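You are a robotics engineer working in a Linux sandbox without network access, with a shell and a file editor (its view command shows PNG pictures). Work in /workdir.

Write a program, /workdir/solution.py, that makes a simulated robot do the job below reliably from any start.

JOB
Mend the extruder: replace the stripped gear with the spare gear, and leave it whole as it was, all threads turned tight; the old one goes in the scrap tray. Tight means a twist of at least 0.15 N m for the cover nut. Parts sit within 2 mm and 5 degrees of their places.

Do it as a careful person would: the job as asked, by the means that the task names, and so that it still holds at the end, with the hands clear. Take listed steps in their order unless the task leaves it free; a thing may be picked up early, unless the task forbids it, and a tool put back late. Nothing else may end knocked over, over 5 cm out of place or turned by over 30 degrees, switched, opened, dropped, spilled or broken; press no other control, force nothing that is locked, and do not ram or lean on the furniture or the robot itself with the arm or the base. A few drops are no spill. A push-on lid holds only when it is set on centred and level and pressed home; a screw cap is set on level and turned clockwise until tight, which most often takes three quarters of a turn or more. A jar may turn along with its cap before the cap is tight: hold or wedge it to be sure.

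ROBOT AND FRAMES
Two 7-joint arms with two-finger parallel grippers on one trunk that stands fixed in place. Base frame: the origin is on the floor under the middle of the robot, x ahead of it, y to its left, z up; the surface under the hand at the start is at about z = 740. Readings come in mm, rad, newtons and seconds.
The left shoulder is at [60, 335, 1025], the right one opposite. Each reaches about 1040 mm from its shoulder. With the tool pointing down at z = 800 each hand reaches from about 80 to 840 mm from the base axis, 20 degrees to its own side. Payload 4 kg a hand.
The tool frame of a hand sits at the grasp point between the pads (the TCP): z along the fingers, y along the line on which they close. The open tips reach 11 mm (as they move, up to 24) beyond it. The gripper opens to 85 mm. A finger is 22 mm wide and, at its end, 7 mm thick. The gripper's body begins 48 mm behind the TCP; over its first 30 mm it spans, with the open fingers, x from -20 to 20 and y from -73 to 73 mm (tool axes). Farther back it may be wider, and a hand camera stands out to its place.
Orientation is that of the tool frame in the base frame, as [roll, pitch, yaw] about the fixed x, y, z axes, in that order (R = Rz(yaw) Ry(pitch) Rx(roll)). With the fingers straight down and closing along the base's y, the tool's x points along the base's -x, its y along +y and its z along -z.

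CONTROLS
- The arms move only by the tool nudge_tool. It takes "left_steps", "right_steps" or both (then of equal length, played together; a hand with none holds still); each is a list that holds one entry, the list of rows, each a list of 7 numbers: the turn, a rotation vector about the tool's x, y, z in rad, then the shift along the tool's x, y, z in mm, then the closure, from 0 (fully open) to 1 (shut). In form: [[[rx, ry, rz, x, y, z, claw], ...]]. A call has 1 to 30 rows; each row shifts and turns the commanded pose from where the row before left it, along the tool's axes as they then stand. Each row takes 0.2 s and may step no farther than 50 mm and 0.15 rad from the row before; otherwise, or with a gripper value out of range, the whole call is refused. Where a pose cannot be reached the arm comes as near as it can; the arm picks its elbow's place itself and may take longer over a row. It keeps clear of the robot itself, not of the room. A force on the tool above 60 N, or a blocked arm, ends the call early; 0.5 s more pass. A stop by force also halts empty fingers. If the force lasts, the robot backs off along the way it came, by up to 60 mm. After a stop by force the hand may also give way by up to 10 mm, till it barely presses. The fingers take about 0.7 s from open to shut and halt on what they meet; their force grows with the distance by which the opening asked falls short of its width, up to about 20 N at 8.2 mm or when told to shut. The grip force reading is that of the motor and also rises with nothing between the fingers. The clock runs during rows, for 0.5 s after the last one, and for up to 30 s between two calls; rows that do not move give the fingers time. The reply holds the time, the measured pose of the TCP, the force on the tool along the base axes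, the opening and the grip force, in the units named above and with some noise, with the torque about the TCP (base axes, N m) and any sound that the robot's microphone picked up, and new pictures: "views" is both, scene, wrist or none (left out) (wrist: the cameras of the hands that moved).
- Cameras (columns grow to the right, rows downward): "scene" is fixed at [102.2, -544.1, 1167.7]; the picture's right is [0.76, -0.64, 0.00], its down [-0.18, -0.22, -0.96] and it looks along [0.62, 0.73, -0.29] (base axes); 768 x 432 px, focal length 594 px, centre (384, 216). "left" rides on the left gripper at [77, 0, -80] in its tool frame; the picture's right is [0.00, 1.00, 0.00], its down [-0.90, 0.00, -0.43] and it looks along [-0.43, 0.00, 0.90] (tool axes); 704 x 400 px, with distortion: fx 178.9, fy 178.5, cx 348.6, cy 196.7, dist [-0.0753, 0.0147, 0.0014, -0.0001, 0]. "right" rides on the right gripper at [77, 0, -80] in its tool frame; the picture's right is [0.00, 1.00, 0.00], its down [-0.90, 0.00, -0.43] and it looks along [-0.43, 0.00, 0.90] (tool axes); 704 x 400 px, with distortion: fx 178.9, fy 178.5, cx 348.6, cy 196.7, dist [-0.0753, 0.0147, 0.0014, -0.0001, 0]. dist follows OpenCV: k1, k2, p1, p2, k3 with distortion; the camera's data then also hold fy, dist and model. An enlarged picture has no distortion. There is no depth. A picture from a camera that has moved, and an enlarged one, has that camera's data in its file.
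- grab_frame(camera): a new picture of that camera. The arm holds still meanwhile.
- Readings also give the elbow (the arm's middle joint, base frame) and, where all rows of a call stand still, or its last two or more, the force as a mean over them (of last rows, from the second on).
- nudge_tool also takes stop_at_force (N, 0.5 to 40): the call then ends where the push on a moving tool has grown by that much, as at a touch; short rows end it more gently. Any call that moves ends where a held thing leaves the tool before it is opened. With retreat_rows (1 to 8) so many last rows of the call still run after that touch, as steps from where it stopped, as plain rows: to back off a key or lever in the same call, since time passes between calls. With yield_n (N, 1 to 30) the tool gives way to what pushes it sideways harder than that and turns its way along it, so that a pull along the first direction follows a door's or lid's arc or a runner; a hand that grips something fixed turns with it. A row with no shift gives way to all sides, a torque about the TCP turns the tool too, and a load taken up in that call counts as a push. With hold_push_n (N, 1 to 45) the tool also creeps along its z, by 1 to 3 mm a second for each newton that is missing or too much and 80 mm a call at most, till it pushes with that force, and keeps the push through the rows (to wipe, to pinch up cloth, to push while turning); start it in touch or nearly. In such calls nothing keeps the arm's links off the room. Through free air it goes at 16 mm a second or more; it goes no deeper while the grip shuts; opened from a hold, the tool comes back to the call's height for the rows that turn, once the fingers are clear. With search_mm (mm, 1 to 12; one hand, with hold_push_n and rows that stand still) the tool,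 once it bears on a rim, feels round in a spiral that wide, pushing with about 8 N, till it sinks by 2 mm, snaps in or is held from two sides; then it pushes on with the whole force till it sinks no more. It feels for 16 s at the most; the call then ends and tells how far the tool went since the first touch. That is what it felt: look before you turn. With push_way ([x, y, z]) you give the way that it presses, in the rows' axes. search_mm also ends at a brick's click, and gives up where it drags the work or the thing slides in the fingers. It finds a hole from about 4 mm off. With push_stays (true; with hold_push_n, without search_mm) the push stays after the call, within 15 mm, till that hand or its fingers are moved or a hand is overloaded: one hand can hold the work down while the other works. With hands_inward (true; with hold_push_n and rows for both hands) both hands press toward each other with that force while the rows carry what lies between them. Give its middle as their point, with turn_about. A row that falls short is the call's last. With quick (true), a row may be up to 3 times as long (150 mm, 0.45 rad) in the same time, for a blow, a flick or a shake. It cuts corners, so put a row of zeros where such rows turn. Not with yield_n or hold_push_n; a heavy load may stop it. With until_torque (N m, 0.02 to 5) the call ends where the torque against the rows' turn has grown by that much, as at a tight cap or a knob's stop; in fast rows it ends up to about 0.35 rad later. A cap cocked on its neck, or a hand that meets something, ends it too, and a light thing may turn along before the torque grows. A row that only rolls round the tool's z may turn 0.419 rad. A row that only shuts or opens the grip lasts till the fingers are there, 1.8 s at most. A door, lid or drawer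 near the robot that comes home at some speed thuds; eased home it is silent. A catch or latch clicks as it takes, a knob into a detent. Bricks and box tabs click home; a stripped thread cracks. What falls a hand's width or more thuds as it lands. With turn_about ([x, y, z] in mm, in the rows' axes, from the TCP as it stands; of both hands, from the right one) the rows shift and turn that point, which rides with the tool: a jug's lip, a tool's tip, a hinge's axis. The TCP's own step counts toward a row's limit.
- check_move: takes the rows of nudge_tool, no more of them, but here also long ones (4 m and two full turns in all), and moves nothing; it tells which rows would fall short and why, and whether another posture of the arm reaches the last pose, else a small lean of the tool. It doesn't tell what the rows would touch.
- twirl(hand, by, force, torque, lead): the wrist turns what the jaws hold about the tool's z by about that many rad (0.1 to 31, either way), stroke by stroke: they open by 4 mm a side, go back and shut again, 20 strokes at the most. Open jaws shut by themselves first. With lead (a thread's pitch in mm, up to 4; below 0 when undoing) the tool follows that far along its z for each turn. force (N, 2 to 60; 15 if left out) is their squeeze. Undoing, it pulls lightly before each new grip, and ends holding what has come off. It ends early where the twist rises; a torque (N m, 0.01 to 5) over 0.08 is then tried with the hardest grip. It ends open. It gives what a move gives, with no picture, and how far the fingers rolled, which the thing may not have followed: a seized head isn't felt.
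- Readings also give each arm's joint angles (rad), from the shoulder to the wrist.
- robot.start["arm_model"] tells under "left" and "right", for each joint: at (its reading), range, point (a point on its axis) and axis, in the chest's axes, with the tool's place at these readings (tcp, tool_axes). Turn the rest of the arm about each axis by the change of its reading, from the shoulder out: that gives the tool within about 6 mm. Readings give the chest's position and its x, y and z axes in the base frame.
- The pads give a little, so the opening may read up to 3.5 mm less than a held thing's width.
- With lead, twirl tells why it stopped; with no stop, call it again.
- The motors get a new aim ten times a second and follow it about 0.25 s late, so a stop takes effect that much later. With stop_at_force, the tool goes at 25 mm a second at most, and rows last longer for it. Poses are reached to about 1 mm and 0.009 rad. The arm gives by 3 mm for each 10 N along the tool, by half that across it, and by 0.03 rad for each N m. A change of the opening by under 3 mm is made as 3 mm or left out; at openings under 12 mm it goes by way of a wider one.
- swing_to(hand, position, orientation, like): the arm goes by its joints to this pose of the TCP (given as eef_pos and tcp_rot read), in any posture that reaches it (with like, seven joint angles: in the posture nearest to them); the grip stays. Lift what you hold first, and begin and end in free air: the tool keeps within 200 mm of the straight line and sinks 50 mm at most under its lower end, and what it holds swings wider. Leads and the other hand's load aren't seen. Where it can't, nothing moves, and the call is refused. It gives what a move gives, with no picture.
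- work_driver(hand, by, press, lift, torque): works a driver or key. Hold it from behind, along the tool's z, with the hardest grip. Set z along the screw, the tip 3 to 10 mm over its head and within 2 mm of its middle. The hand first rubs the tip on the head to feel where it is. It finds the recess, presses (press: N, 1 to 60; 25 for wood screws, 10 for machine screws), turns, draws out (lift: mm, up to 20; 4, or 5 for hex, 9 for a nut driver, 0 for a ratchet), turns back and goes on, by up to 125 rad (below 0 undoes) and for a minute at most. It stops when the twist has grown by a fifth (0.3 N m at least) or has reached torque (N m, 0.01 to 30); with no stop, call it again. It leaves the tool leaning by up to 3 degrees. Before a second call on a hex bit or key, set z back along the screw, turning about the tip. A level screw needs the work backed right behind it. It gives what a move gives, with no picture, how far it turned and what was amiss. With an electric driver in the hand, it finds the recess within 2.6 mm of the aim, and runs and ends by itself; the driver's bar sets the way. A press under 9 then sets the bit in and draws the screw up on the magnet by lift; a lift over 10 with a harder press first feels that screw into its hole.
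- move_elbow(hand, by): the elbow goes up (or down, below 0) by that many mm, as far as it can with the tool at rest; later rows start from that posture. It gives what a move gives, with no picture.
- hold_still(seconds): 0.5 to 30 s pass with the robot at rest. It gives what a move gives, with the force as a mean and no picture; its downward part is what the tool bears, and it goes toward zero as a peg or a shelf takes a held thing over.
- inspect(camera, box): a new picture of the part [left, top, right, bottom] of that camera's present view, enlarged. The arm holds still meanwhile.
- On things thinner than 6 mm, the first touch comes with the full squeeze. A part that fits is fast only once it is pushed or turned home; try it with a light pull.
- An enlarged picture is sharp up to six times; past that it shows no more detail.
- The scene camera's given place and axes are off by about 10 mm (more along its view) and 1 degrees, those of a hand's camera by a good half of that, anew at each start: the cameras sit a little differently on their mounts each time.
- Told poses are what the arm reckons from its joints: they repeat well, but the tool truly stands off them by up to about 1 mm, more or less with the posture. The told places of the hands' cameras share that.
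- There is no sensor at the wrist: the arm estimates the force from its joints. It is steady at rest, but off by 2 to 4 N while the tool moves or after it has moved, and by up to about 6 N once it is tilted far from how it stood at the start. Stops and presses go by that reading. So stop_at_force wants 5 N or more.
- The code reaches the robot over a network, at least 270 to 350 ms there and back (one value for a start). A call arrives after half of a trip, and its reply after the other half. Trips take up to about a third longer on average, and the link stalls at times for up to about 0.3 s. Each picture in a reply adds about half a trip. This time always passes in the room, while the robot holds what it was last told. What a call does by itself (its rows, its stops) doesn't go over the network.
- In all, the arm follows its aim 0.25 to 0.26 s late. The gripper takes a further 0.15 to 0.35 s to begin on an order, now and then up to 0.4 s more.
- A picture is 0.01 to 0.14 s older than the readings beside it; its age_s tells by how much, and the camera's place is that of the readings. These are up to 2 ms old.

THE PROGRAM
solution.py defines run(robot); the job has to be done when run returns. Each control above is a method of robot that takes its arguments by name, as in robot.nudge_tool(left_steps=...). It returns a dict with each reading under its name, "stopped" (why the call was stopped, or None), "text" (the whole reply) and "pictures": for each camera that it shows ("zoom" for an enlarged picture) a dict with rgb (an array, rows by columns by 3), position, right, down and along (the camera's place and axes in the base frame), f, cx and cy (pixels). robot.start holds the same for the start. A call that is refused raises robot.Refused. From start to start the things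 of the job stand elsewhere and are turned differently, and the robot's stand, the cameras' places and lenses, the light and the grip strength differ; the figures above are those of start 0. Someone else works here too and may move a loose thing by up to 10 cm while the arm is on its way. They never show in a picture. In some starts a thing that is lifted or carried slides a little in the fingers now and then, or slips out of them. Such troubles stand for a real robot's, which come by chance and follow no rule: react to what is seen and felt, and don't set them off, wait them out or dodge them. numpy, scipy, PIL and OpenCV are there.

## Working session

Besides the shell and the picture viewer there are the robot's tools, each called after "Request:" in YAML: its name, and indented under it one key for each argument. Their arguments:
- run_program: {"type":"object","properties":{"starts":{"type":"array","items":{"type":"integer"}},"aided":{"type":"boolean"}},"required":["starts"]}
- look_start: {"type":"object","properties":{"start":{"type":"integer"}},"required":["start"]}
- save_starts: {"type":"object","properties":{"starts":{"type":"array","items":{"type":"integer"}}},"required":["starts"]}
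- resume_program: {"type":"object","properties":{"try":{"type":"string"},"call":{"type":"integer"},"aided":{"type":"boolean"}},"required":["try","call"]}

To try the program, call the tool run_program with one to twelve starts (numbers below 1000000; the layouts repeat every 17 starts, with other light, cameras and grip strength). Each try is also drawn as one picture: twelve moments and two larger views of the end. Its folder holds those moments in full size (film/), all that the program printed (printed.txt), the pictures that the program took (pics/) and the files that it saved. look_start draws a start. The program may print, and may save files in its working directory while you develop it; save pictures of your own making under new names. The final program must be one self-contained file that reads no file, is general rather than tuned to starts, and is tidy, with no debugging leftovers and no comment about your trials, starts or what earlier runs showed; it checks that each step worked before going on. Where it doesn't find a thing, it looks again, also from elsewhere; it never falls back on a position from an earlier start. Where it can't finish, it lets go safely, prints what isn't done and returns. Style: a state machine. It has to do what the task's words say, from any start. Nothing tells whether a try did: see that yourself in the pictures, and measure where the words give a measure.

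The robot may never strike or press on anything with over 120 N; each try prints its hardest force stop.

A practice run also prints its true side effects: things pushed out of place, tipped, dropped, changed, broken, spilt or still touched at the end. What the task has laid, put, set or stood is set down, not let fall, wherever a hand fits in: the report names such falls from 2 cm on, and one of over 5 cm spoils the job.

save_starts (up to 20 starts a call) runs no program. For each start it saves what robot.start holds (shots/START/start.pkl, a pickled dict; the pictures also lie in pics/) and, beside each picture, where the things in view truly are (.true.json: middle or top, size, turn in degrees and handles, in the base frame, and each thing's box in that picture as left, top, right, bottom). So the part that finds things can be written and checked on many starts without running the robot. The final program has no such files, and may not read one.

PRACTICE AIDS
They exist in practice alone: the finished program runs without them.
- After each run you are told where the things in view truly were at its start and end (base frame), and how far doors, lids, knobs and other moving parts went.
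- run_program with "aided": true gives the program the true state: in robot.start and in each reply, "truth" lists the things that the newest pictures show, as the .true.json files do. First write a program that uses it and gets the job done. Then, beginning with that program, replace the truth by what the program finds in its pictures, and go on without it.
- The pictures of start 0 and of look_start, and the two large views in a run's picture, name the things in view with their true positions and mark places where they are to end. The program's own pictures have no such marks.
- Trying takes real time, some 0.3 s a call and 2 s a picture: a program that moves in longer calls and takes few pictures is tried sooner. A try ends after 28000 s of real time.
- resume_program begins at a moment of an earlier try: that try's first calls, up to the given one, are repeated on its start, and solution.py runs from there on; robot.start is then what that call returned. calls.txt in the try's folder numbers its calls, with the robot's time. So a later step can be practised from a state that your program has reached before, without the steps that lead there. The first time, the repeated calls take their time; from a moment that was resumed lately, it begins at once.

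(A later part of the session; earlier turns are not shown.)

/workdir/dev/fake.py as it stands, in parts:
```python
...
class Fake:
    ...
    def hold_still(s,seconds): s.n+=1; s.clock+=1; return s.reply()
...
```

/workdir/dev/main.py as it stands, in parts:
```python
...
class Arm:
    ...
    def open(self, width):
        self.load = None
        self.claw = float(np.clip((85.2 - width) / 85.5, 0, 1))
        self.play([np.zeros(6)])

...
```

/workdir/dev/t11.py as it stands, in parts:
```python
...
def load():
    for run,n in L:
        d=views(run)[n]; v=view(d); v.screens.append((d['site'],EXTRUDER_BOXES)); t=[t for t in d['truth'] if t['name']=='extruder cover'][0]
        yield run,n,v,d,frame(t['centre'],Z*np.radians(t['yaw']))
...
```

```bash
cd /workdir/dev; sed -n 830,1220p main.py
```

```text
    def __init__(self, robot):
        self.link = Link(robot)
        self.arms = [Arm(self.link, name) for name in ('left', 'right')]
        self.active = None
        self.plan = Plan()
        self.site = None
        self.table_z = TABLE_Z
        self.nuts = [Nut('cover nut', frame((x, 0, 99.5))) for x in STUDS]
        self.cover = Cover('cover', frame((0, 0, 85)))
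        self.old = OldGear('stripped gear', frame((SEAT, 0, 68)))
        self.spare = SpareGear('spare gear', self.old.home)
        self.tray = Tray('scrap tray')
        self.parts = [self.cover, *self.nuts, self.old, self.spare, self.tray]
        self.random = np.random.default_rng(1)
        self.setbacks = 0     # in a row; they bring chance into the choice of poses

    # -- getting about

    def aloft(self, tool, part=None, held=None):
        """A pose of the tool, raised until the fingers and their load clear everything."""
        lowest = tool[2, 3] - 24
        if part:
            lowest = min(lowest, part.bottom(tool @ held))
        return raised(tool, max(0, self.table_z + HEADROOM - lowest))

    def rise(self, arm):
        over = self.aloft(arm.pose, arm.load, arm.load and arm.load.held)
        if over[2, 3] > arm.pose[2, 3] + 3:
            arm.move(over)

    def stand_by(self, arm):
        self.rise(arm)
        rest = pointing_down(arm.rest, 0.5 * arm.side)
        arm.wind_to(arm.winding(rest), slack=1.5)
        arm.move(rest, step=45)

    def use(self, arm):
        """Gives the work space to one arm."""
        if self.active not in (None, arm):
            self.stand_by(self.active)
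        self.active = arm

    def travel(self, arm, target):
        """Up, across and down to a pose."""
        self.use(arm)
        self.rise(arm)
        arm.wind_to(arm.winding(target), slack=1.5)
        over = self.aloft(target, arm.load, arm.load and arm.load.held)
        arm.move(over)
        if over[2, 3] > target[2, 3] + 1:
            arm.move(target)

    def viewpoint(self, arm, point, height, winding=0.3):
        """A pose of the tool at about a height over a point that is within reach and shows it."""
        toward = (arm.shoulder - point) * [1, 1, 0]
        toward /= norm(toward)
        for back in range(0, 200, 5):
            place = frame(point + Z * height + toward * back, np.cross(Z, toward) * min(0.45, back / 125))
            tool = place @ pointing_down((0, 0, 0), arm.side * winding)
            if arm.stretch(tool) < REACH - 12:
                break
        return tool

    def nearest_arm(self, point):
        """The arm that is at work if it reaches the point with ease, else the nearer one."""
        tool = self.aloft(pointing_down(point))
        if self.active and self.active.stretch(tool) < REACH - 12 and not self.active.intrudes(point):
            return self.active
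        return min(self.arms, key=lambda arm: arm.stretch(tool))

    # -- choosing poses

    def room(self, points, part):
        """The least distance from some points to the extruder and to all parts but one."""
        things = [(other.pose, other.boxes) for other in self.parts if other is not part and not other.lost]
        room = np.inf
        for pose, boxes in [(self.site, EXTRUDER_BOXES), *things]:
            local = apply(inv(pose), points)[:, None]
            outside = np.maximum(np.maximum(boxes[:, 0] - local, local - boxes[:, 1]), 0)
            room = min(room, norm(outside, axis=2).min(initial=np.inf))
        return room

    def hides(self, eye, point):
        """Tells whether the extruder hides a thing that lies beside it."""
        return point[2] < self.table_z + 55 and screened(eye, [point + 8 * Z], self.site, EXTRUDER_BOXES)[0]

    def crowding(self, tool, part, pose):
        """The cost of what stands near the opened hand when it is round a part; infinite for a collision."""
        points = apply(tool, hand_cloud(part.opening))
        heights = points[:, 2] - self.table_z
        room = self.room(points[heights < HEADROOM], part)
        if room < 0.3 or (heights < self.plan.at(self.plan.backdrop, points) + 0.3).any():
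            return np.inf
        low = points[(heights < 38) & (norm(points[:, :2] - pose[:2, 3], axis=1) > part.radius + 35)]
        hidden = self.hides(apply(raised(tool, 36), CAMERA), pose[:3, 3])
        return 0.25 * max(0, 9 - room) + 6 * (not self.plan.at(self.plan.bare, low).all()) + 4 * hidden

    def easiest(self, arm, part, options):
        """Of options, each a cost, a pose of the tool and one of the part, the cheapest within reach."""
        reachable = []
        for cost, tool, pose in options:
            stretch = max(arm.stretch(tool), arm.stretch(self.aloft(tool, part, inv(tool) @ pose)) - 8)
            out, aside = arm.slant(tool)
            least = max(0.1, 1.5 * aside - 0.3)
            if (stretch < REACH and out < 0.45 and least < arm.winding(tool) < 5.1 - least
                    and not arm.intrudes(apply(tool, [0 * Z, -WRIST * Z])).any()):
                cost += abs(arm.winding(tool) - 0.6) / 2 + max(0, stretch - 690) / 40
                reachable.append((cost + 0.7 * max(0, self.setbacks - 1) * self.random.random(), tool, pose))
        best = (np.inf, None)
        for cost, tool, pose in sorted(reachable, key=lambda option: option[0]):
            if cost < best[0]:
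                best = min(best, (cost + self.crowding(tool, part, pose), tool), key=lambda option: option[0])
        return best

    def best_tool(self, arm, part, pose, held):
        """The cost and the pose of the best way for an arm to have a part at a pose."""
        tools = [pose @ spin(angle) @ inv(held) for angle in np.arange(0, 2 * pi - 0.01, part.period)]
        return self.easiest(arm, part, [(4 * lean_of(tool), tool, tool @ held) for tool in tools])

    def fallen_grips(self, part):
        """Grips across a fallen nut or gear; the nearer to upright they can turn it, the less they cost."""
        axis, middle = part.pose[:3, 2], apply(part.pose, Z * part.waist)
        middle[2] = max(middle[2] + 5.5, max(self.table_z, part.bottom(part.pose)) + 13.5)
        for turn, tilt in product(np.arange(24) * pi / 12, np.linspace(*TILTS, 8)):
            tool = pointing_down(middle, np.arctan2(axis[1], axis[0]) + turn, tilt)
            tool = tool @ frame(-Z * (fingertip(part.width) - 11))
            skew, level = abs(tool[:3, 1] @ axis), level_tilt(inv(tool) @ part.pose)
            righting = 8 * abs(level - np.clip(level, *TILTS)) + level ** 2 + 6 * skew if skew < 0.35 else 40
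            yield righting + tilt ** 2, tool, part.pose

    def end_grips(self, cover):
        """Grips at either end of the upturned cover, by which it can be swung over the other end."""
        for way in cover.ways:
            held = cover.grip(way, TILTS[0], -44 * np.cos(way))
            yield 0, cover.pose @ frame(turn=X * pi) @ inv(held), cover.pose

    def choose_grip(self, part, goal=None, tilts=None):
        """The arm and the pose with which a part is best taken, and if possible put at a goal."""
        if part.bottom(part.pose) < self.table_z + 2:
            self.plan.admit(part)
        options = []
        for arm in self.arms:
            if part.fallen:
                grips = self.end_grips(part) if part is self.cover else self.fallen_grips(part)
                options.append((*self.easiest(arm, part, grips), arm))
                continue
            for way, tilt, shift in product(part.ways, tilts or part.tilts, part.shifts):
                held = part.grip(way, tilt, shift)
                cost, tool = self.best_tool(arm, part, part.pose, held)
                if tool is not None and goal is not None:
                    cost += min(50, self.best_tool(arm, part, goal, held)[0])
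                options.append((cost + abs(shift) / 5, tool, arm))
        _, tool, arm = min(options, key=lambda option: option[0] + 0.2 * (option[2] is not self.active))
        return arm, tool

    def parking_places(self, arm, part):
        """Poses on bare table for a part; the best are near, well away from all else, and not beyond other parts."""
        start, points = part.pose[:3, 3], self.plan.points(self.table_z + part.stand)
        beside = Z * (self.table_z + HEADROOM + 40 + WRIST) - arm.shoulder
        cost = norm(points - start, axis=2) + 6 * (norm(points * [1, 1, 0] + beside, axis=2) - REACH + 50).clip(0)
        room = self.plan.depth(self.plan.bare)
        for other in self.parts:
            if other is not part and not other.lost and not other.seated:
                room = np.minimum(room, norm((points - other.pose[:3, 3])[..., :2], axis=2) - other.radius)
                cost += 3 * (part.radius + other.radius - off_way(other.pose[:3, 3], start, points)).clip(0)
        if self.cover.seated and part is not self.cover:
            for place in islice(self.parking_places(arm, self.cover), 1):
                room = np.minimum(room, off_way(points, self.site[:3, 3], place[:3, 3]) - self.cover.radius)
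        cost += 6 * (part.radius + 55 + 40 * part.fallen - room).clip(0)
        cost[(room < part.radius + 15) | arm.intrudes(points, margin=15)] = np.inf
        while np.isfinite(cost.min()):
            best = points[np.unravel_index(cost.argmin(), cost.shape)]
            yield frame(best, self.site[:3, :3])
            cost[norm(points - best, axis=2) < 30] = np.inf

    def righting_poses(self, arm, place):
        """Poses in which the fallen part in the hand may be let go; the more upright, the less they cost."""
        part, level = arm.load, level_tilt(arm.load.held)
        for yaw, tilt in product(np.arange(24) * pi / 12, np.clip(level, *part.swing) * np.array([1, 0.7, 0])):
            tool = pointing_down((0, 0, 0), yaw, tilt)
            lowest = min(part.bottom(tool @ part.held), apply(tool, hand_cloud(part.width))[:, 2].min() - 1)
            tool = frame([*(place - tool @ part.held)[:2, 3], self.table_z - lowest]) @ tool
            yield 8 * abs(level - tilt) + 6 * abs(arm.slant(tool)[0]), tool, tool @ part.held

    # -- seeing

    def look(self, arm, point=None, radius=0, extruder=True):
        """A view that knows what the hand's load and the extruder hide; a wide one if no point is given."""
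        view = arm.look(point, radius)
        if extruder and arm.site is not None and (point is None or point[2] < self.table_z + 55):
            view.screens.append((arm.site, EXTRUDER_BOXES))
        if arm.load:
            view.screens.append((view.tool @ arm.load.held, arm.load.boxes))
        return view

    def measure(self, arm, part, guess, slack, depth=1.0):
        """The pose of a part near a guess as the arm sees it from where it is, or None."""
        view = self.look(arm, guess[:3, 3], max(48, part.radius + slack + 8))
        if lean_of(guess) > 0.001:
            fit = fit_freely(view, part, guess, min(slack, 7), 3, 0.08)
            sight, sunk = view.camera[:3, 3] - guess[:3, 3], part.bottom(guess) - part.bottom(fit.pose)
            return frame(sight / sight[2] * sunk) @ fit.pose if fit.quality > 0.45 else None
        leeway = spans(2.5, 2.5, depth, yaw=part.play) if part.seated else spans(slack, slack, depth, yaw=part.fit_yaw)
        fits = [fit_part([view], part, guess @ spin(way), leeway) for way in part.ways[:1 if part.seated else None]]
        fit = max(fits, key=lambda fit: fit.quality)
        return fit.pose if fit.quality > (0.45 if part.seated else 0.55) else None

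    def look_at_home(self, arm, part):
        """Tells whether a part is at or just over its home, and notes whether it sits there."""
        home = arm.site @ part.home
        view = self.look(arm, home[:3, 3], part.radius + 25)
        fit = max((fit_freely(view, part, raised(home, height), 3, 5, 0.06) for height in (2, 10, 18)),
                  key=lambda fit: fit.quality)
        if fit.quality < 0.5:
            return False
        part.pose, part.lost = fit.pose, False
        part.seated = (gap(fit.pose, home) < 2.5 and lean_of(fit.pose) < 0.1
                       and fit.pose[2, 3] < home[2, 3] + part.thread + 4)
        if part.seated:
            part.pose = raised(home, np.clip(fit.pose[2, 3] - home[2, 3], 0, part.thread))
        return True

    def lookouts(self, part):
        """Arms and poses from which to search for a part, beginning near where it last was."""
        if part.pose is not None:
            point = np.array([*part.pose[:2, 3], self.table_z])
            arm = self.nearest_arm(point)
            yield arm, self.viewpoint(arm, point + X * 30, 200)
            yield arm, self.viewpoint(arm, point, 230, 2.4)
        for shift, height, winding in (((-150, 110), 280, 0.3), ((70, 70), 220, 0.3), ((70, 60), 200, 4.7),
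                                       ((-200, 250), 280, 0.3), ((0, 260), 260, 0.3)):
            for arm in sorted(self.arms, key=lambda arm: arm is not self.active):
                point = self.site[:3, 3] + [shift[0], shift[1] * arm.side, 0]
                yield arm, self.viewpoint(arm, point, height, winding)

    def search(self, part):
        """Looks for a loose part, from more and more places."""
        for arm, tool in self.lookouts(part):
            self.travel(arm, tool)
            view = self.look(arm)
            self.plan.chart(view, self.table_z)
            spot = {self.tray: self.spot, self.cover: self.spot_cover}.get(part, self.spot_anyhow)
            if spot(arm, view, part):
                return
        raise Setback(f'the {part.name} is nowhere to be seen')

    def spot(self, arm, view, part):
        """Takes a closer look wherever a wide view seems to show a part; tells whether it stands there."""
        for guess in self.plan.spots(view, part, self.table_z, part.stand):
            pose = self.measure(arm, part, guess, 12)
            if pose is not None:
                part.pose, part.lost = pose, False
                return True
        return False

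    def spot_anyhow(self, arm, view, part):
        """The same for a nut or gear that may lie in any attitude, and on top of something."""
        view.screens = view.screens[:1]
        eye = view.camera[:3, 3]
        twins = [other.pose[:3, 3] for other in self.parts if type(other) is type(part) and not other.lost]
        for guess in self.plan.spots(view, part, self.table_z, part.stand):
            sight = (eye - guess[:3, 3]) / norm(eye - guess[:3, 3])
            if all(norm(np.cross(twin - eye, sight)) > part.radius + 3 for twin in twins):
                if gap(arm.pose, view.tool) + abs(arm.pose[2, 3] - view.tool[2, 3]) > 5 or arm is not self.active:
                    self.travel(arm, view.tool)
                point = guess[:3, 3] + 45 * sight
                fits = fit_anyhow(self.look(arm, point, part.radius + 25, extruder=False), part, point, 65)
                fit = max(fits, key=lambda fit: fit.quality)
                point = apply(fit.pose, Z * part.waist)
                point += sight / sight[2] * max(0, self.table_z + 8 - point[2])
                if fit.quality > 0.4 and self.examine(part, point):
                    return True
        return False

    def spot_cover(self, arm, view, cover):
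        """The same for the cover, which may also be propped up, stand on edge or lie on its face."""
        flat = [[guess @ spin(way) @ frame(turn=X * roll) for way in cover.ways for roll in (0, -0.5, 0.5)]
                for guess in self.plan.spots(view, cover, self.table_z, 10)]
        on_edge = [[guess @ frame(-16 * Z, X * roll) for roll in (-pi / 2, pi / 2)]
                   for guess in self.plan.spots(view, CoverEdge('cover'), self.table_z, 32)]
        for guesses in flat[:1] + on_edge[:2] + flat[1:]:
            close = self.look(arm, guesses[0][:3, 3], cover.radius + 22)
            fit = max((fit_freely(close, cover, guess, 6, 14, 0.22, 0.05) for guess in guesses),
                      key=lambda fit: fit.quality)
            pose = raised(fit.pose, max(0, self.table_z - cover.bottom(fit.pose)))
            if fit.quality > 0.68 and gap(pose, fit.guess) < 25 and cover.bottom(fit.pose) > self.table_z - 4:
                views = chain([close], self.close_views(cover, pose[:3, 3]))
                face_up = lean_of(pose) > 0.5 or any(cover.shows_bearing(view, pose) for view in views)
                cover.pose, cover.lost = pose if face_up else pose @ frame(turn=X * pi), False
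                return True
        return False

    def close_views(self, part, point):
        """Views of a point from as many sides as the hand can get to."""
        arm = self.nearest_arm(point)
        for winding in (0.3, 1.9, 3.4, 4.8):
            low = self.viewpoint(arm, point, 80, winding)
            for tool in (low, self.aloft(low)):
                if not self.hides(apply(tool, CAMERA), point) and self.crowding(tool, part, frame(point)) == 0:
                    self.travel(arm, tool)
                    yield self.look(arm, point, part.radius + 22)
                    break

    def examine(self, part, point):
        """Finds how a nut or gear lies: what fits one close view has to fit another, and clear the table."""
        views = list(islice(self.close_views(part, point), 2))
        options = []
        for first, second in permutations(views, 2):
            for fit in fit_anyhow(first, part, point, 30):
                check = fit_freely(second, part, fit.pose, 5, 4, 0.07)
                sunk = max(0, self.table_z - 1.5 - part.bottom(check.pose))
                pose = check.pose if second is views[-1] else fit.pose
                options.append(((fit.quality + check.quality) / 2 - 0.03 * sunk, pose))
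        quality, pose = max(options, key=lambda option: option[0], default=(0, None))
        if quality > 0.56:
            part.pose, part.lost = raised(pose, max(0, self.table_z - part.bottom(pose))), False
        return quality > 0.56

    def doubt(self, part):
        """Has a part looked for again, and with it the loose ones that were near it."""
        for other in self.parts:
            if other is part or not (other.lost or other.seated or other.done) and gap(other.pose, part.pose) < 120:
                other.lost = True

    def check_grip(self, arm):
        """Measures how the part sits between the pads and tells whether it could; a far slide is a setback."""
        part = arm.load
        view = arm.look((arm.pose @ part.held)[:3, 3], max(36, 0.8 * part.radius + 12))

        def fit_held(pivot, drift, sway):
            held = frame(part.held[:3, 3], Y * pivot) @ frame(turn=part.held[:3, :3])
            leeway = np.vstack([turned(spans(drift, 0.7, 0, 0.01, sway), inv(held)),
                                turned(spans(z=8), inv(view.tool @ held)), spans(yaw=part.play)])
            return fit_part([view], part, view.tool @ held, leeway)

        steady = fit_held(0, part.drift, part.sway)
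        slid = max((fit_held(pivot, 8, 0.25) for pivot in np.linspace(-2, 2, 11)), key=lambda fit: fit.quality)
        if slid.quality > max(0.5, steady.quality + 0.12):
            part.pose, part.held = slid.pose, inv(view.tool) @ slid.pose
            raise Setback(f'the {part.name} has slid in the fingers')
        if steady.quality > 0.4:
            part.held = inv(view.tool) @ steady.pose
        return steady.quality > 0.4

    # -- handling

    def reach_for(self, part, goal=None, tilts=None):
        """Brings an open hand round a part, seeing on the way that it is still there."""
        arm, tool = self.choose_grip(part, goal, tilts)
        if tool is None:
            if part is self.cover and not part.seated:
                self.draw_clear(part)
            self.doubt(part)
            raise Setback(f'no hand could get round the {part.name}')
        self.use(arm)
        self.rise(arm)
        arm.open(part.opening)
        self.travel(arm, self.aloft(raised(tool, 36)))
        for slack in (12, 4):
            pose = self.measure(arm, part, part.pose, slack)
            if pose is None:
                part.lost = True
                raise Setback(f'the {part.name} is not where it was')
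            turn = wrapped(yaw_of(pose) - yaw_of(part.pose)) if part.symmetry else 0.0
            tool = frame(pose[:3, 3], Z * turn) @ frame(-part.pose[:3, 3]) @ tool
            part.pose = pose
            if abs(turn) > 0.5:
                raise Setback(f'the {part.name} lies the other way round')
            if slack > 4:
                arm.move(raised(tool, 36))
        self.lower(arm, tool, 22)
        if arm.pose[2, 3] > tool[2, 3] + 2.5:
            self.doubt(part)
            raise Setback(f'the hand met something on its way to the {part.name}')
        return arm

    def draw_clear(self, cover):
        """Rests the fingertips on the cover and draws it into the open, which also tips it off its edge."""
        points = apply(cover.pose, cover.body)
        across = np.arctan2(cover.pose[0, 0], -cover.pose[1, 0])

        def ease(shift):
            room = sum(min(25, self.room(points + share * shift, cover)) for share in (0.2, 0.6, 1))
            return room + 30 * self.plan.at(self.plan.bare, points + shift).mean() - abs(shift @ cover.pose[:3, 0]) / 3

        shift = max((apply(spin(across + k * pi / 6), 60 * X) for k in range(12)), key=ease)
        top = np.array([*cover.pose[:2, 3], points[:, 2].max() + fingertip(cover.opening)])
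        tools = [(20 * share, pointing_down(top + share * shift, across + way), cover.pose)
                 for share in (0, 0.1, 0.2) for way in cover.ways]
        _, tool, arm = min(((*self.easiest(arm, cover, tools), arm) for arm in self.arms), key=lambda option: option[0])
        if tool is not None:
```

```bash
cd /workdir/dev; sed -n 1220,1600p main.py
```

```text
        if tool is not None:
            self.use(arm)
            self.rise(arm)
            arm.open(cover.opening)
            self.travel(arm, raised(tool, 8))
            if arm.feel(raised(tool, self.table_z + 4 - points[:, 2].max())):
                arm.play(arm.rows_to(frame(shift) @ arm.pose, 5), hold_push_n=DRAG)

    def lower(self, arm, tool, free, beyond=0.0):
        """Lowers the hand to a pose, lining up until the height at which it may first touch."""
        for height in (free + 4, free + 1.5):
            arm.move(raised(tool, height), step=8)
        if gap(arm.pose, tool) > 4:
            raise Setback(f'the {arm.name} arm falls short')
        if free > 10:
            arm.feel(raised(tool, 3))
        for _ in range(2):
            if not arm.feel(raised(tool, -beyond)) or arm.pose[2, 3] < tool[2, 3] + 1:
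                break

    def grasp(self, arm, part):
        """Shuts the fingers, which centre the part and square its axis with the pads."""
        held = inv(arm.pose) @ part.pose
        arm.shut()
        if arm.reading('width') < SLIM or abs(arm.reading('width') - part.width) > 3 and not part.fallen:
            arm.open(part.opening)
            part.lost = True
            raise Setback(f'the fingers did not close on the {part.name}')
        square = Rotation.align_vectors([held[:3, 2] * [1, 0, 1]], [held[:3, 2]])[0].as_matrix()
        arm.load, part.held = part, frame(held[:3, 3] * [1, 0, 1], square @ held[:3, :3])

    def lift(self, arm, part):
        """Draws the held part gently off what it stands on or in."""
        if part.seated:
            self.plan.chart(self.look(arm), self.table_z)
        part.seated = False
        if arm.feel(raised(arm.pose, 26 if gap(part.pose, self.site) < 60 else 6), force=14):
            arm.open(part.opening)
            part.lost = True
            raise Setback(f'the {part.name} does not come free')
        self.rise(arm)

    def take(self, part, goal=None):
        arm = self.reach_for(part, goal)
        self.grasp(arm, part)
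        self.lift(arm, part)
        return arm

    def carry(self, arm, tool, height):
        """Brings the held part to a height over where a pose of the tool would put it, and gives that goal."""
        part = arm.load
        goal = tool @ part.held
        self.travel(arm, self.aloft(raised(tool, height), part, part.held))
        if not part.fallen and not self.check_grip(arm) and gap(goal, self.site) < 60:
            raise Setback(f'it is unclear how the {part.name} sits in the fingers')
        arm.move(raised(goal @ inv(part.held), height))
        return goal

    def hover(self, arm, goal, height):
        """Holds the part over a goal; gives that goal, turned as far as the part allows to suit the arm."""
        part = arm.load
        tool = self.best_tool(arm, part, goal, part.held)[1]
        if tool is None:
            raise Setback(f'the {part.name} cannot be put in place with this grip')
        return self.carry(arm, tool, height)

    def release(self, arm, pose):
        part = arm.load
        arm.open(part.opening)
        part.pose = pose
        arm.move(raised(arm.pose, 30), step=10)

    def set_down(self, arm, goal):
        """Feels its way down with the held part, which hangs just over a goal, lets go and sees it stand."""
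        part, tool = arm.load, goal @ inv(arm.load.held)
        arm.feel(raised(tool, -4))
        if arm.pose[2, 3] > tool[2, 3] + 9:
            raise Setback(f'something is in the way of the {part.name}')
        part.lost, fallen = True, part.fallen
        self.release(arm, goal)
        if not fallen:
            if self.measure(arm, part, upright(goal, goal[2, 3]), 6, depth=3) is None:
                raise Setback(f'the {part.name} does not stand where it was set down')
            part.lost = False

    def park(self, arm):
        """Sets the held part down on the table; a fallen one is turned toward upright, and left to settle."""
        part = arm.load
        for place in islice(self.parking_places(arm, part), 20):
            tool = (self.easiest(arm, part, self.righting_poses(arm, place)) if part.fallen
                    else self.best_tool(arm, part, place, part.held))[1]
            if tool is not None:
                self.set_down(arm, self.carry(arm, tool, 14))
                return
        raise Setback(f'there is no room for the {part.name}')

    def insert(self, arm, depth):
        """Puts the held part onto its studs or into its seat, which it enters by a depth."""
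        part = arm.load
        home = raised(arm.site @ part.home, part.thread)
        for _ in range(3):
            goal = self.hover(arm, home, depth + 12)
            tool = goal @ inv(part.held)
            self.lower(arm, tool, depth + 1, beyond=2)
            if arm.pose[2, 3] > tool[2, 3] + 1.5:
                down = [float(value) for value in -arm.pose[2, :3]]
                arm.play([np.zeros(6)] * 5, hold_push_n=8, search_mm=3, push_way=down)
            if arm.pose[2, 3] < tool[2, 3] + 1.5:
                self.release(arm, home)
                part.lost = not (self.look_at_home(arm, part) and part.seated)
                if part.lost:
                    raise Setback(f'the {part.name} does not sit right')
                return
            arm.feel(raised(tool, depth + 12), force=14)
        raise Setback(f'the {part.name} does not go home')

    def let_go(self):
        """Sets down whatever a hand holds, and lifts the hands."""
        for arm in self.arms:
            with suppress(Setback):
                if arm.load:
                    self.park(arm)
            with suppress(Setback):
                if arm.load:
                    arm.load.lost = True
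                    arm.feel(raised(arm.pose, self.table_z + 10 - arm.pose[2, 3]))
                    self.release(arm, arm.pose @ arm.load.held)
            with suppress(Setback):
                self.rise(arm)


class Job(Bench):
    """The state machine: each state is a method that returns the name of the next one."""

    def survey(self):
        """Calibrates both cameras, measures the extruder with each and maps the table."""
        self.active = None
        for arm in self.arms:
            self.stand_by(arm)
        for arm in self.arms:
            self.travel(arm, pointing_down((430, 130 * arm.side, self.table_z + 280), 0.2 * arm.side, 0.35))
            arm.calibrate()
            self.find_extruder(arm)
            self.map_table(arm)
        if gap(*(arm.site @ self.old.home for arm in self.arms)) > 6:
            raise Setback('the two cameras disagree about the extruder')
        self.plan.find_backdrop(self.site[0, 3] + 70)
        for part in (*self.nuts, self.cover, self.old):
            part.pose, part.seated, part.lost = self.site @ part.home, True, False
        return 'unscrew'

    def find_extruder(self, arm):
        """Looks for two nuts that stand as far apart as the studs."""
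        nut, pair = self.nuts[0], NutPair('extruder')
        arm.site = None
        for x, y, tilt in ((420, 100, -0.35), (470, 0, -0.35), (440, 250, -0.35), (380, 100, 0.1)):
            self.travel(arm, pointing_down((x, y * arm.side, self.table_z + 280), 0.2 * arm.side, tilt))
            spots = self.plan.spots(self.look(arm), nut, self.table_z, nut.home[2, 3])
            for first, second in combinations(spots, 2):
                if abs(gap(first, second) - np.ptp(STUDS)) < 9:
                    dx, dy = (second - first)[:2, 3]
                    pose = self.measure(arm, pair, (first + second) / 2 @ spin(np.arctan2(dy, dx)), 10, depth=10)
                    if pose is not None and self.measure_extruder(arm, pair, pose):
                        return
        raise Setback('the extruder is nowhere to be seen')

    def measure_extruder(self, arm, pair, pose):
        """Two close views give the studs' places and height, and the side on which the gear sits."""
        views = []
        for winding in (1.5, 0.3):
            self.travel(arm, self.viewpoint(arm, pose[:3, 3], 65, winding))
            views.append(arm.look(pose[:3, 3], 30 + 25 * winding))
        fit = fit_part(views, pair, pose, spans(6, 6, 10, yaw=0.08))
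        if fit.quality < 0.6:
            return False
        sites = [raised(fit.pose, -self.nuts[0].home[2, 3]) @ spin(way) for way in (0, pi)]
        self.site = arm.site = max(
            sites, key=lambda site: fit_part(views, self.cover, site @ self.cover.home, spans(1, 1, 1)).quality)
        self.table_z = self.site[2, 3]
        return True

    def map_table(self, arm):
        """Charts the table on an arm's side, and notes the spare gear and the tray if they show."""
        for shift, height in (((70, 70), 220), ((-130, 110), 280)):
            point = self.site[:3, 3] + [shift[0], shift[1] * arm.side, 0]
            self.travel(arm, self.viewpoint(arm, point, height))
            view = self.look(arm)
            self.plan.chart(view, self.table_z)
            for part in (self.spare, self.tray):
                if part.lost:
                    self.spot(arm, view, part)

    def recover(self):
        """Finds what has slipped or been moved and makes it fit to be taken again."""
        for _ in range(TRIES):
            part = next((part for part in self.parts if part.lost), None)
            if part is None:
                return
            self.find_again(part)
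            if not self.lies_well(part):
                part.lost = True
                self.park(self.take(part))
        raise Setback(f'the {part.name} does not stay upright')

    def find_again(self, part):
        part.seated = False
        if part.pose is not None and part.home is not None and gap(part.pose, self.site @ part.home) < 40:
            home = (self.site @ part.home)[:3, 3]
            arm = self.nearest_arm(home)
            self.travel(arm, self.aloft(self.viewpoint(arm, home, 55)))
            if self.look_at_home(arm, part):
                return
        self.search(part)

    def lies_well(self, part):
        """Tells whether a part that has been found may stay where it is."""
        if part is self.tray or part.seated or part is self.old and self.in_tray(part):
            return True
        free = self.room(apply(part.pose, part.body), part) > 3 and part.bottom(part.pose) < self.table_z + 4
        if free and part.pose[2, 2] > np.cos(part.plumb):
            part.pose = upright(part.pose, self.table_z + part.stand)
            return True
        return isinstance(part, Gear) and not part.fallen

    def in_tray(self, part):
        place = apply(inv(self.tray.pose), part.pose[:3, 3])
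        return abs(place[:2]).max() < 30 and place[2] < 14

    def unscrew(self):
        """Takes the next nut off and sets it down on the table."""
        nut = next((nut for nut in self.nuts if nut.seated), None)
        if nut is None:
            return 'lift_cover'
        self.twirl_off(self.reach_for(nut, tilts=(0.0,)), nut)
        return 'unscrew'

    def twirl_off(self, arm, nut):
        if not any('come off' in arm.twirl(-31, lead=-PITCH, force=25)[1] for _ in range(5)):
            nut.lost = True
            raise Setback('a nut does not come off')
        arm.claw = 1.0
        arm.load, nut.held = nut, nut.grip(0.0, 0.0)
        self.lift(arm, nut)
        self.park(arm)

    def lift_cover(self):
        if self.cover.seated:
            self.park(self.take(self.cover))
        return 'scrap_gear'

    def scrap_gear(self):
        """Takes the stripped gear out and stands it in the tray."""
        if self.in_tray(self.old):
            self.old.done = True
            return 'fit_gear'
        standing = frame(Z * (Tray.floor + self.old.stand))
        arm = self.reach_for(self.old, self.tray.pose @ standing)
        if self.old.seated:
            self.spare.home = self.old.home @ spin(yaw_of(self.old.pose) - yaw_of(self.site))
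        self.grasp(arm, self.old)
        self.lift(arm, self.old)
        for _ in range(3):
            goal = self.hover(arm, self.tray.pose @ standing, 42)
            pose = self.measure(arm, self.tray, self.tray.pose, 15)
            if pose is not None:
                self.tray.pose, goal = pose, frame((pose @ standing)[:3, 3], goal[:3, :3])
                arm.move(raised(goal @ inv(self.old.held), 14), step=20)
                self.set_down(arm, goal)
                return 'scrap_gear'
            self.search(self.tray)
        raise Setback('the tray could not be measured')

    def fit_gear(self):
        self.put_home(self.spare, 9)
        self.spare.done = True
        return 'fit_cover'

    def fit_cover(self):
        self.put_home(self.cover, 22)
        self.cover.done = True
        return 'screw_on'

    def put_home(self, part, depth):
        if not part.seated:
            self.insert(self.take(part, raised(self.site @ part.home, part.thread)), depth)

    def screw_on(self):
        """Puts the next nut on its stud and turns it tight."""
        nut = next((nut for nut in self.nuts if not nut.done), None)
        if nut is None:
            return 'withdraw'
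        self.put_home(nut, 8)
        arm, tool = self.choose_grip(nut, tilts=(0.0,))
        if tool is None:
            raise Setback('no hand could get round the nut on its stud')
        if arm is not self.active or gap(arm.pose, tool) > 10 or arm.reading('width') < 30:
            self.use(arm)
            self.rise(arm)
            arm.open(nut.opening)
            self.travel(arm, raised(tool, 30))
        self.run_down(arm, nut)
        self.tighten(arm, nut)
        nut.done = True
        self.rise(arm)
        return 'screw_on'

    def see_nut(self, arm, nut):
        """How far a nut on its stud stands over its seat, and where its ribs are."""
        home = arm.site @ nut.home
        view = arm.look(home[:3, 3] + Z * 3, 36)
        fit = fit_part([view], nut, raised(home, 3), spans(1.5, 1.5, 6))
        if fit.quality < 0.45:
            nut.lost = True
            raise Setback('the nut is not on its stud')
        height = fit.pose[2, 3] - home[2, 3]
        nut.pose = raised(home, np.clip(height, 0, THREAD))
        return height, rib_phase(view, fit.pose)

    def surround(self, arm, nut):
        """Centres the open hand on a nut on its stud."""
        for _ in range(2):
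            arm.move(pointing_down(nut.pose[:3, 3] + Z * (nut.grip_z + PAD_DEPTH), yaw_of(arm.pose)), step=8)

    def run_down(self, arm, nut):
        """Turns a nut through the length of its thread; one that jams on the way is taken off again."""
        height = self.see_nut(arm, nut)[0]
        to_go = 2 * pi * np.clip(height + 2, 0, THREAD) / PITCH
        for _ in range(6):
            if to_go > 0.5:
                self.surround(arm, nut)
                to_go -= arm.twirl(min(to_go, 31), lead=PITCH, force=20, torque=0.2)[0]
                height = self.see_nut(arm, nut)[0]
        if height > 2.8:
            self.surround(arm, nut)
            self.twirl_off(arm, nut)
            raise Setback('the nut does not run down its thread')

    def tighten(self, arm, nut):
        """Strokes with the hardest grip, until the pads have twice slipped and left the ribs where they were."""
        start, stroke = 2.4 + 0.9 * arm.side, 3.5 * RIB
        firm, ribs, slips = False, 0.0, 0
        for _ in range(20):
            arm.wind_to(start)
            self.surround(arm, nut)
            before, (height, ribs) = ribs, self.see_nut(arm, nut)
            slips = slips + 1 if firm and abs(wrapped(ribs - before)) < 1.2 else 0
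            if slips >= 2 and height < 2:
                return
            arm.shut()
            arm.roll(stroke, pace=0.25)
            firm = arm.reading('gripper_force') > FIRM and abs(arm.reading('width') - nut.width) < 2
            arm.open(32)
        raise Setback('the nut does not get tight')

    def withdraw(self):
        self.stand_by(self.active)
        return 'done'

    def run(self, state='survey'):
        while state != 'done' and self.setbacks < TRIES:
            try:
                if state != 'survey':
                    self.recover()
                state, self.setbacks = getattr(self, state)(), 0
            except (Setback, ValueError, cv2.error) as setback:
                print(f'{state}: {setback}')
                self.setbacks += 1
                self.let_go()
        jobs = {'scrap the stripped gear': [self.old], 'fit the spare gear': [self.spare],
                'refit the cover': [self.cover], 'tighten the nuts': self.nuts}
        left = [job for job, parts in jobs.items() if not all(part.done for part in parts)]
        print('Not done: ' + ', '.join(left) if left else 'The extruder is mended.')


def run(robot):
    Job(robot).run()
```

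```bash
cd /workdir/dev; sed -n 120,200p dbg.py; grep -n "===\|!!!" ../runs/038_start53/log.txt | head -20; sed -n '/^7[0-9] t/,/^9[5-9] t/p' ../runs/038_start53/log.txt | cut -c1-220 | head -50; ls ../runs/038_start53; sed -n 80,90p ../runs/038_start53/calls.txt | cut -c1-300
```

```text
    job.run(state)
def run(robot):
    t = time.process_time()
    if CKPT:
        import base64, zlib
        job, state = _restore(robot, zlib.decompress(base64.b64decode(CKPT)))
    else:
        job, state = Job(robot), 'survey'
    for name in ('survey', 'unscrew', 'lift_cover', 'scrap_gear', 'fit_gear', 'fit_cover', 'screw_on', 'withdraw'):
        _watch(job, name)
    try:
        experiment(job, state)
    except Exception:
        log(traceback.format_exc()); print(traceback.format_exc()[-700:])
    _SNAPS[_N[0]] = _snap(job, 'end')
    pickle.dump(dict(views=_VIEWS, snaps=_SNAPS, bare=np.packbits(job.plan.bare), backdrop=np.uint8(job.plan.backdrop.clip(0, 255))), open('dbg.pkl', 'wb'))
    print('clock', job.link.readings['clock'], 'calls', _N[0], 'pics', len(_VIEWS), 'cpu %.0f' % (time.process_time() - t))
1:=== STATE survey after call 0
35:=== STATE unscrew after call 55
57:=== STATE unscrew after call 81
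66:!!! SETBACK the right arm falls short
67:=== STATE unscrew after call 91
75:!!! SETBACK the right arm falls short
76:=== STATE unscrew after call 100
84:!!! SETBACK the right arm falls short
85:=== STATE unscrew after call 109
93:!!! SETBACK the right arm falls short
94:=== STATE unscrew after call 118
102:!!! SETBACK the right arm falls short
103:=== STATE unscrew after call 127
111:!!! SETBACK the right arm falls short
112:=== STATE unscrew after call 136
120:!!! SETBACK the right arm falls short
121:=== STATE unscrew after call 145
130:!!! SETBACK the right arm falls short
72 t314 r unscrew>twirl_off>lift>feel {'stop_at_force': 14} [631.1, -170.8, 895.1] y0.52 F [0.1, -1.7, -1.0] Tz 0.03 w 21.5 29.9  
73 t317 r unscrew>twirl_off>park>carry>travel>move  [538.1, -250.8, 886.1] y-0.52 F [1.7, -1.8, -0.3] Tz 0.07 w 21.5 30.2  
   75 FIT steady cover nut q0.55 [ 538.4 -250.4  867. ] y-29.6 l0.5 moved [ 0.1 -0.1 -2.3] 
   75 FIT slid cover nut q0.63 [ 542.9 -252.9  860.4] y-29.6 l7.6 moved [ 4.5 -2.6 -8.9] 
76 t322 r unscrew>twirl_off>park>carry>move  [538.2, -250.3, 783.1] y-0.53 F [1.7, -0.4, -0.1] Tz 0.02 w 21.5 30.2  
77 t324 r unscrew>twirl_off>park>set_down>feel {'stop_at_force': 6} [538.0, -249.8, 769.1] y-0.52 F [0.6, -0.8, -0.5] Tz 0.08 w 21.5 30.1 stopped in row 7 (right hand): the force on the tool changed by as much as was ask
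78 t326 r unscrew>twirl_off>park>set_down>release>open  [538.0, -249.8, 769.2] y-0.52 F [0.4, -0.3, -1.1] Tz 0.04 w 38.5 0.1  
79 t327 r unscrew>twirl_off>park>set_down>release>move  [538.0, -250.1, 799.1] y-0.53 F [0.9, 0.9, -1.3] Tz -0.09 w 38.8 0.0  
   81 FIT measure cover nut q0.86 [ 538.2 -249.8  749.3] y-30.1 l0.0 moved [ 0.2  0.2 -0.6] 
=== STATE unscrew after call 81
82 t331 r unscrew>reach_for>rise>move  [537.8, -250.0, 884.3] y-0.53 F [2.4, 0.6, -2.2] Tz -0.04 w 38.8 0.1  
83 t332 r unscrew>reach_for>open  [537.8, -250.3, 884.7] y-0.52 F [2.3, 0.6, -2.1] Tz -0.05 w 38.8 0.0  
84 t334 r unscrew>reach_for>travel>move  [628.6, -88.2, 891.8] y-0.53 F [-0.5, -1.9, -1.2] Tz 0.07 w 38.5 0.1  
   86 FIT measure cover nut q0.87 [630.9 -80.8 839.9] y89.9 l0.0 moved [-0.   0.2 -0. ] 
87 t337 r unscrew>reach_for>move  [629.3, -88.6, 892.0] y-0.53 F [-1.0, -2.1, -1.3] Tz -0.01 w 38.8 0.0  
   89 FIT measure cover nut q0.85 [630.8 -81.  839.9] y89.9 l0.0 moved [-0.2 -0.2  0. ] 
90 t340 r unscrew>reach_for>lower>move  [629.4, -88.4, 890.2] y-0.53 F [-0.4, -1.7, -2.4] Tz 0.05 w 38.8 0.1  
91 t342 r unscrew>reach_for>lower>move  [629.8, -86.1, 884.3] y-0.53 F [0.5, -1.6, -0.8] Tz 0.03 w 38.5 0.1  
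!!! SETBACK the right arm falls short
=== STATE unscrew after call 91
92 t343 r unscrew>reach_for>open  [629.8, -86.2, 884.6] y-0.53 F [0.6, -1.7, -0.8] Tz 0.03 w 38.5 0.0  
93 t344 r unscrew>reach_for>travel>move  [629.7, -86.5, 885.6] y-0.53 F [0.7, -1.5, -1.0] Tz 0.05 w 38.8 0.0  
   95 FIT measure cover nut q0.87 [630.8 -81.1 839.8] y89.9 l0.0 moved [-0.  -0.1 -0.1] 
96 t347 r unscrew>reach_for>move  [629.9, -86.2, 886.7] y-0.53 F [0.5, -0.8, -0.5] Tz 0.05 w 38.8 0.0  
calls.txt
dbg.pkl
film
film.png
log.txt
pics
printed.txt
solution.py
80 328.5 s hold_still
81 328.9 s inspect
82 330.8 s nudge_tool
83 331.9 s nudge_tool
84 334.1 s nudge_tool
85 335.4 s hold_still
86 335.8 s inspect
87 337.1 s nudge_tool
88 338.5 s hold_still
89 338.9 s inspect
90 340.4 s nudge_tool
```

View /workdir/runs/038_start53/film.png

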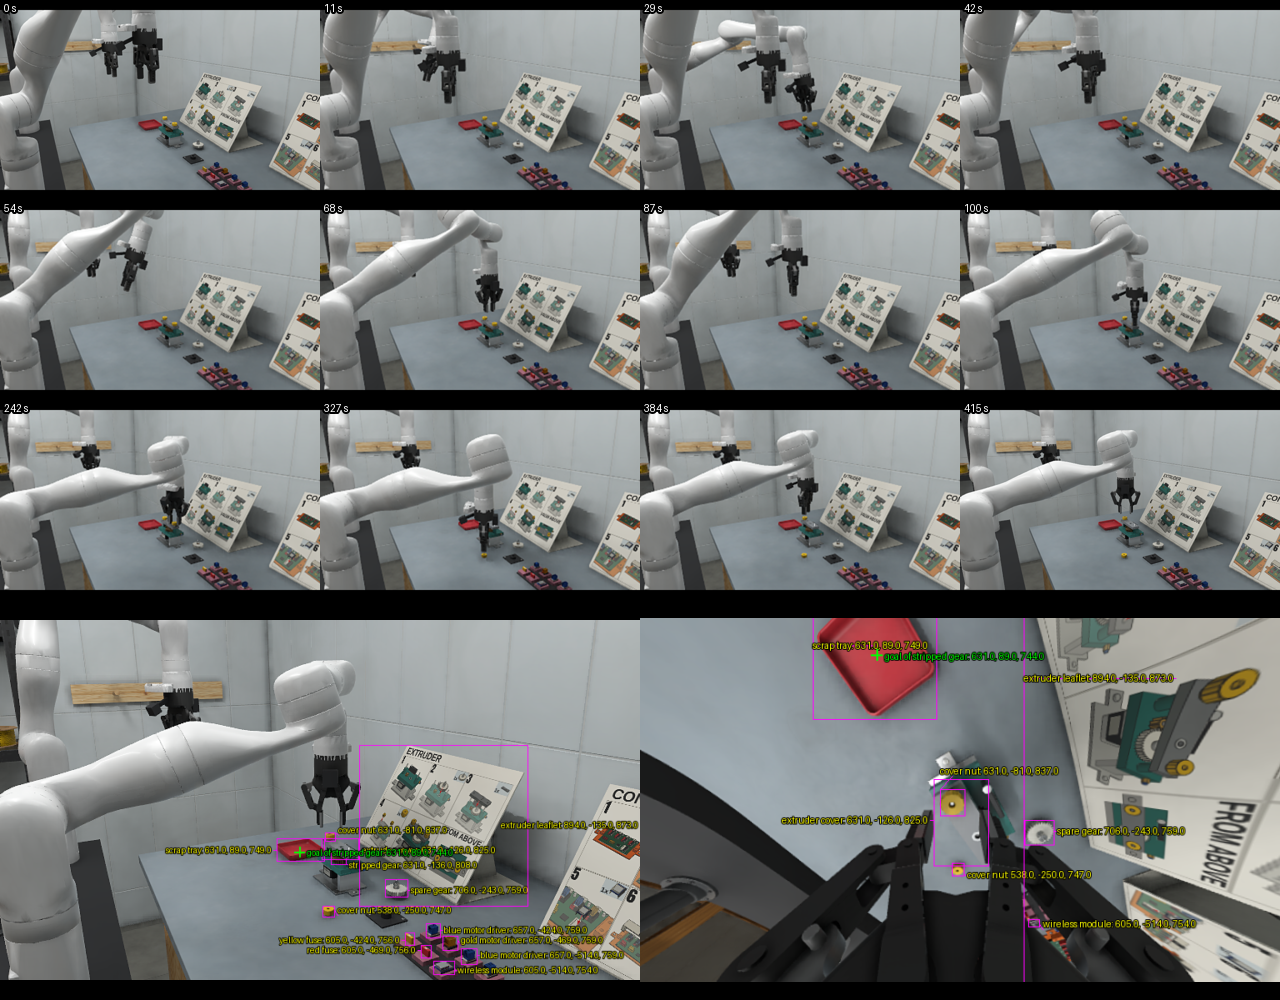

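```bash
cd /workdir/dev; cat > /workdir/solution.py <<'EOF'
import numpy as np
def run(robot):
    r = robot.hold_still(seconds=0.5)
    print(r['text'])
    c = robot.check_move(right_steps=[[[0,0,0,-5,7,0,0.55]]])
    print(c['text']); print({k: v for k, v in c.items() if k not in ('text','pictures')})
    r = robot.move_elbow(hand='right', by=150)
    print(r['text'])
    r = robot.move_elbow(hand='right', by=150)
    print(r['text'])
    c = robot.check_move(right_steps=[[[0,0,0,-5,7,0,0.55]]])
    print(c['text'])
EOF
python3 - <<'EOF'
import pickle,glob
f=sorted(glob.glob('/workdir/shots/*/start.pkl'))[0]
s=pickle.load(open(f,'rb'))
import pprint; pprint.pprint(s['arm_model'], width=200)
EOF
```

```text
{'left': {'at': [0.0185, 0.11886, -0.32358, 1.47899, 0.03787, 1.55003, 2.8009],
          'axis': [[0.0, 0.0, -1.0], [0.0184, 0.9998, 0.0], [0.1186, -0.0022, 0.9929], [0.3331, 0.9421, -0.0377], [0.9423, -0.334, -0.0209], [0.3341, 0.9425, 0.0001], [-0.0001, 0.0002, -1.0]],
          'point': [[60.0, 330.0, -128.4], [60.1, 335.4, 0.0], [85.2, 341.3, 208.9], [108.0, 334.8, 418.0], [302.3, 259.2, 413.9], [402.1, 223.6, 411.7], [402.0, 223.5, 244.2]],
          'range': [[-3.05433, 3.05433], [-2.19911, 2.19911], [-3.05433, 3.05433], [0.03491, 2.53073], [-3.05433, 3.05433], [-2.04204, 2.04204], [-3.05433, 3.05433]],
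          'slides': [False, False, False, False, False, False, False],
          'tcp': [402.0, 223.5, 102.2],
          'tool_axes': [[-1.0, -0.0001, 0.0001], [-0.0001, 1.0, 0.0002], [-0.0001, 0.0002, -1.0]]},
 'right': {'at': [-0.36669, 0.32393, -1.03009, 1.48144, 0.27803, 1.49034, 2.47837],
           'axis': [[0.0, 0.0, 1.0], [0.3585, 0.9335, 0.0], [-0.2971, 0.1141, -0.948], [-0.5743, 0.7719, 0.2728], [-0.7863, -0.6128, 0.0786], [-0.6148, 0.7887, -0.0008], [-0.0019, -0.0005, 1.0]],
           'point': [[60.0, -330.0, -128.4], [58.1, -335.0, 0.0], [118.3, -365.0, 199.4], [177.1, -384.0, 400.6], [337.4, -251.4, 386.0], [420.5, -186.3, 377.7], [420.8, -186.1, 210.2]],
           'range': [[-3.05433, 3.05433], [-2.19911, 2.19911], [-3.05433, 3.05433], [0.03491, 2.53073], [-3.05433, 3.05433], [-2.04204, 2.04204], [-3.05433, 3.05433]],
           'slides': [False, False, False, False, False, False, False],
           'tcp': [421.0, -186.0, 68.2],
           'tool_axes': [[-1.0, 0.0012, -0.0019], [0.0012, 1.0, 0.0005], [0.0019, 0.0005, -1.0]]}}
```

Request:
resume_program:
  try: "038_start53"
  call: 84

```text
start 53: the program ran to its end; ended at 339 s after 5 calls; force stops 0; side effects: none; picture: runs/039_start53/film.png
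truly, at the start (base frame, mm): spare gear middle [706.0, -243.0, 759.0], turned 172.0 degrees; extruder cover middle [631.0, -126.0, 825.0], turned -90.0 degrees; cover nut middle [631.0, -81.0, 837.0], turned -90.0 degrees; cover nut middle [631.0, -171.0, 837.0], turned -90.0 degrees; stripped gear middle [631.0, -136.0, 808.0], turned -84.0 degrees; scrap tray top [631.0, 89.0, 744.0], turned 90.0 degrees; scrap tray middle [631.0, 89.0, 749.0], turned -90.0 degrees; yellow fuse middle [605.0, -424.0, 756.0], turned -90.0 degrees; red fuse middle [605.0, -469.0, 756.0], turned -90.0 degrees; blue motor driver middle [657.0, -424.0, 759.0], turned -90.0 degrees; wireless module middle [605.0, -514.0, 754.0], turned -90.0 degrees; gold motor driver middle [657.0, -469.0, 759.0], turned -90.0 degrees; blue motor driver middle [657.0, -514.0, 759.0], turned -90.0 degrees
truly, at the end (base frame, mm): spare gear middle [706.0, -243.0, 759.0], turned 172.0 degrees; extruder cover middle [631.0, -126.0, 825.0], turned -90.0 degrees; cover nut middle [631.0, -81.0, 837.0], turned -90.0 degrees; cover nut middle [538.0, -250.0, 747.0], turned -90.0 degrees; stripped gear middle [631.0, -136.0, 808.0], turned -84.0 degrees; scrap tray top [631.0, 89.0, 744.0], turned 90.0 degrees; scrap tray middle [631.0, 89.0, 749.0], turned -90.0 degrees; extruder leaflet middle [894.0, -135.0, 873.0], turned -93.0 degrees; yellow fuse middle [605.0, -424.0, 756.0], turned -90.0 degrees; blue motor driver middle [657.0, -424.0, 759.0], turned -90.0 degrees; red fuse middle [605.0, -469.0, 756.0], turned -90.0 degrees; gold motor driver middle [657.0, -469.0, 759.0], turned -90.0 degrees; blue motor driver middle [657.0, -514.0, 759.0], turned -90.0 degrees; wireless module middle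 [605.0, -514.0, 754.0], turned -90.0 degrees
43.1]
right_eef_pos: [628.4, -88.6, 891.6]
right_tcp_rot: [-3.141, 0.0, 2.611]
right_contact_force: [-0.2, -2.3, -2.0]
right_mean force: [-0.2, -2.38, -2.01]
right_ft_torque: [0.33, -0.29, 0.16]
right_width: 38.8
right_gripper_force: 0.0
right_joint angles: [3.063, -1.258, 1.618, 1.056, 1.276, 1.684, 1.625]
right_elbow: [458.1, -350.1, 1160.1]
chest position: [-0.0, -0.1, 1024.7]
chest axes: [[1.0, 0.0, 0.0], [0.0, 1.0, 0.0], [0.0, 0.0, 1.0]]
right hand would fall short: row 1 (row 1: joint 1 at its end (1 is at the shoulder); short by 8.0 mm and 0.0 rad; another posture of the arm reaches the last pose)
{'stopped': None, 'right hand would fall short': 'row 1 (row 1: joint 1 at its end (1 is at the shoulder); short by 8.0 mm and 0.0 rad; another posture of the arm reaches the last pose)'}
clock: 337.0
left_eef_pos: [389.0, 298.4, 1020.9]
left_tcp_rot: [3.14, 0.0, -2.641]
left_contact_force: [-0.8, 2.8, 0.1]
left_ft_torque: [-0.18, 0.1, -0.05]
left_width: 25.2
left_gripper_force: 0.2
left_joint angles: [-0.279, 0.11, -0.41, 1.84, 0.047, 1.203, 2.494]
left_elbow: [100.2, 348.1, 1443.1]
right_eef_pos: [628.3, -88.8, 891.5]
right_tcp_rot: [-3.139, 0.0, 2.611]
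right_contact_force: [-0.4, -1.6, -2.4]
right_ft_torque: [0.11, -0.27, 0.14]
right_width: 38.8
right_gripper_force: 0.0
right_joint angles: [3.063, -1.25, 1.639, 1.056, 1.257, 1.672, 1.628]
right_elbow: [456.9, -348.9, 1163.9]
right hand out of reach, approached as far as the arm can: row 1
chest position: [-0.0, -0.1, 1024.7]
chest axes: [[1.0, 0.0, 0.0], [0.0, 1.0, 0.0], [0.0, 0.0, 1.0]]
clock: 338.2
left_eef_pos: [389.0, 298.4, 1020.9]
left_tcp_rot: [3.14, 0.0, -2.641]
left_contact_force: [-0.8, 2.8, 0.0]
left_ft_torque: [-0.18, 0.09, -0.06]
left_width: 25.2
left_gripper_force: 0.1
left_joint angles: [-0.279, 0.108, -0.41, 1.84, 0.047, 1.203, 2.494]
left_elbow: [100.2, 348.1, 1443.1]
right_eef_pos: [628.3, -88.8, 891.5]
right_tcp_rot: [-3.14, 0.0, 2.609]
right_contact_force: [-0.5, -1.6, -2.3]
right_ft_torque: [0.12, -0.28, 0.14]
right_width: 38.8
right_gripper_force: 0.1
right_joint angles: [3.063, -1.25, 1.639, 1.056, 1.257, 1.672, 1.628]
right_elbow: [456.9, -348.9, 1163.9]
right hand out of reach, approached as far as the arm can: row 1
chest position: [-0.0, -0.1, 1024.7]
chest axes: [[1.0, 0.0, 0.0], [0.0, 1.0, 0.0], [0.0, 0.0, 1.0]]
right hand would fall short: row 1 (row 1: joint 1 at its end (1 is at the shoulder); short by 8.0 mm and 0.0 rad; another posture of the arm reaches the last pose)
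```

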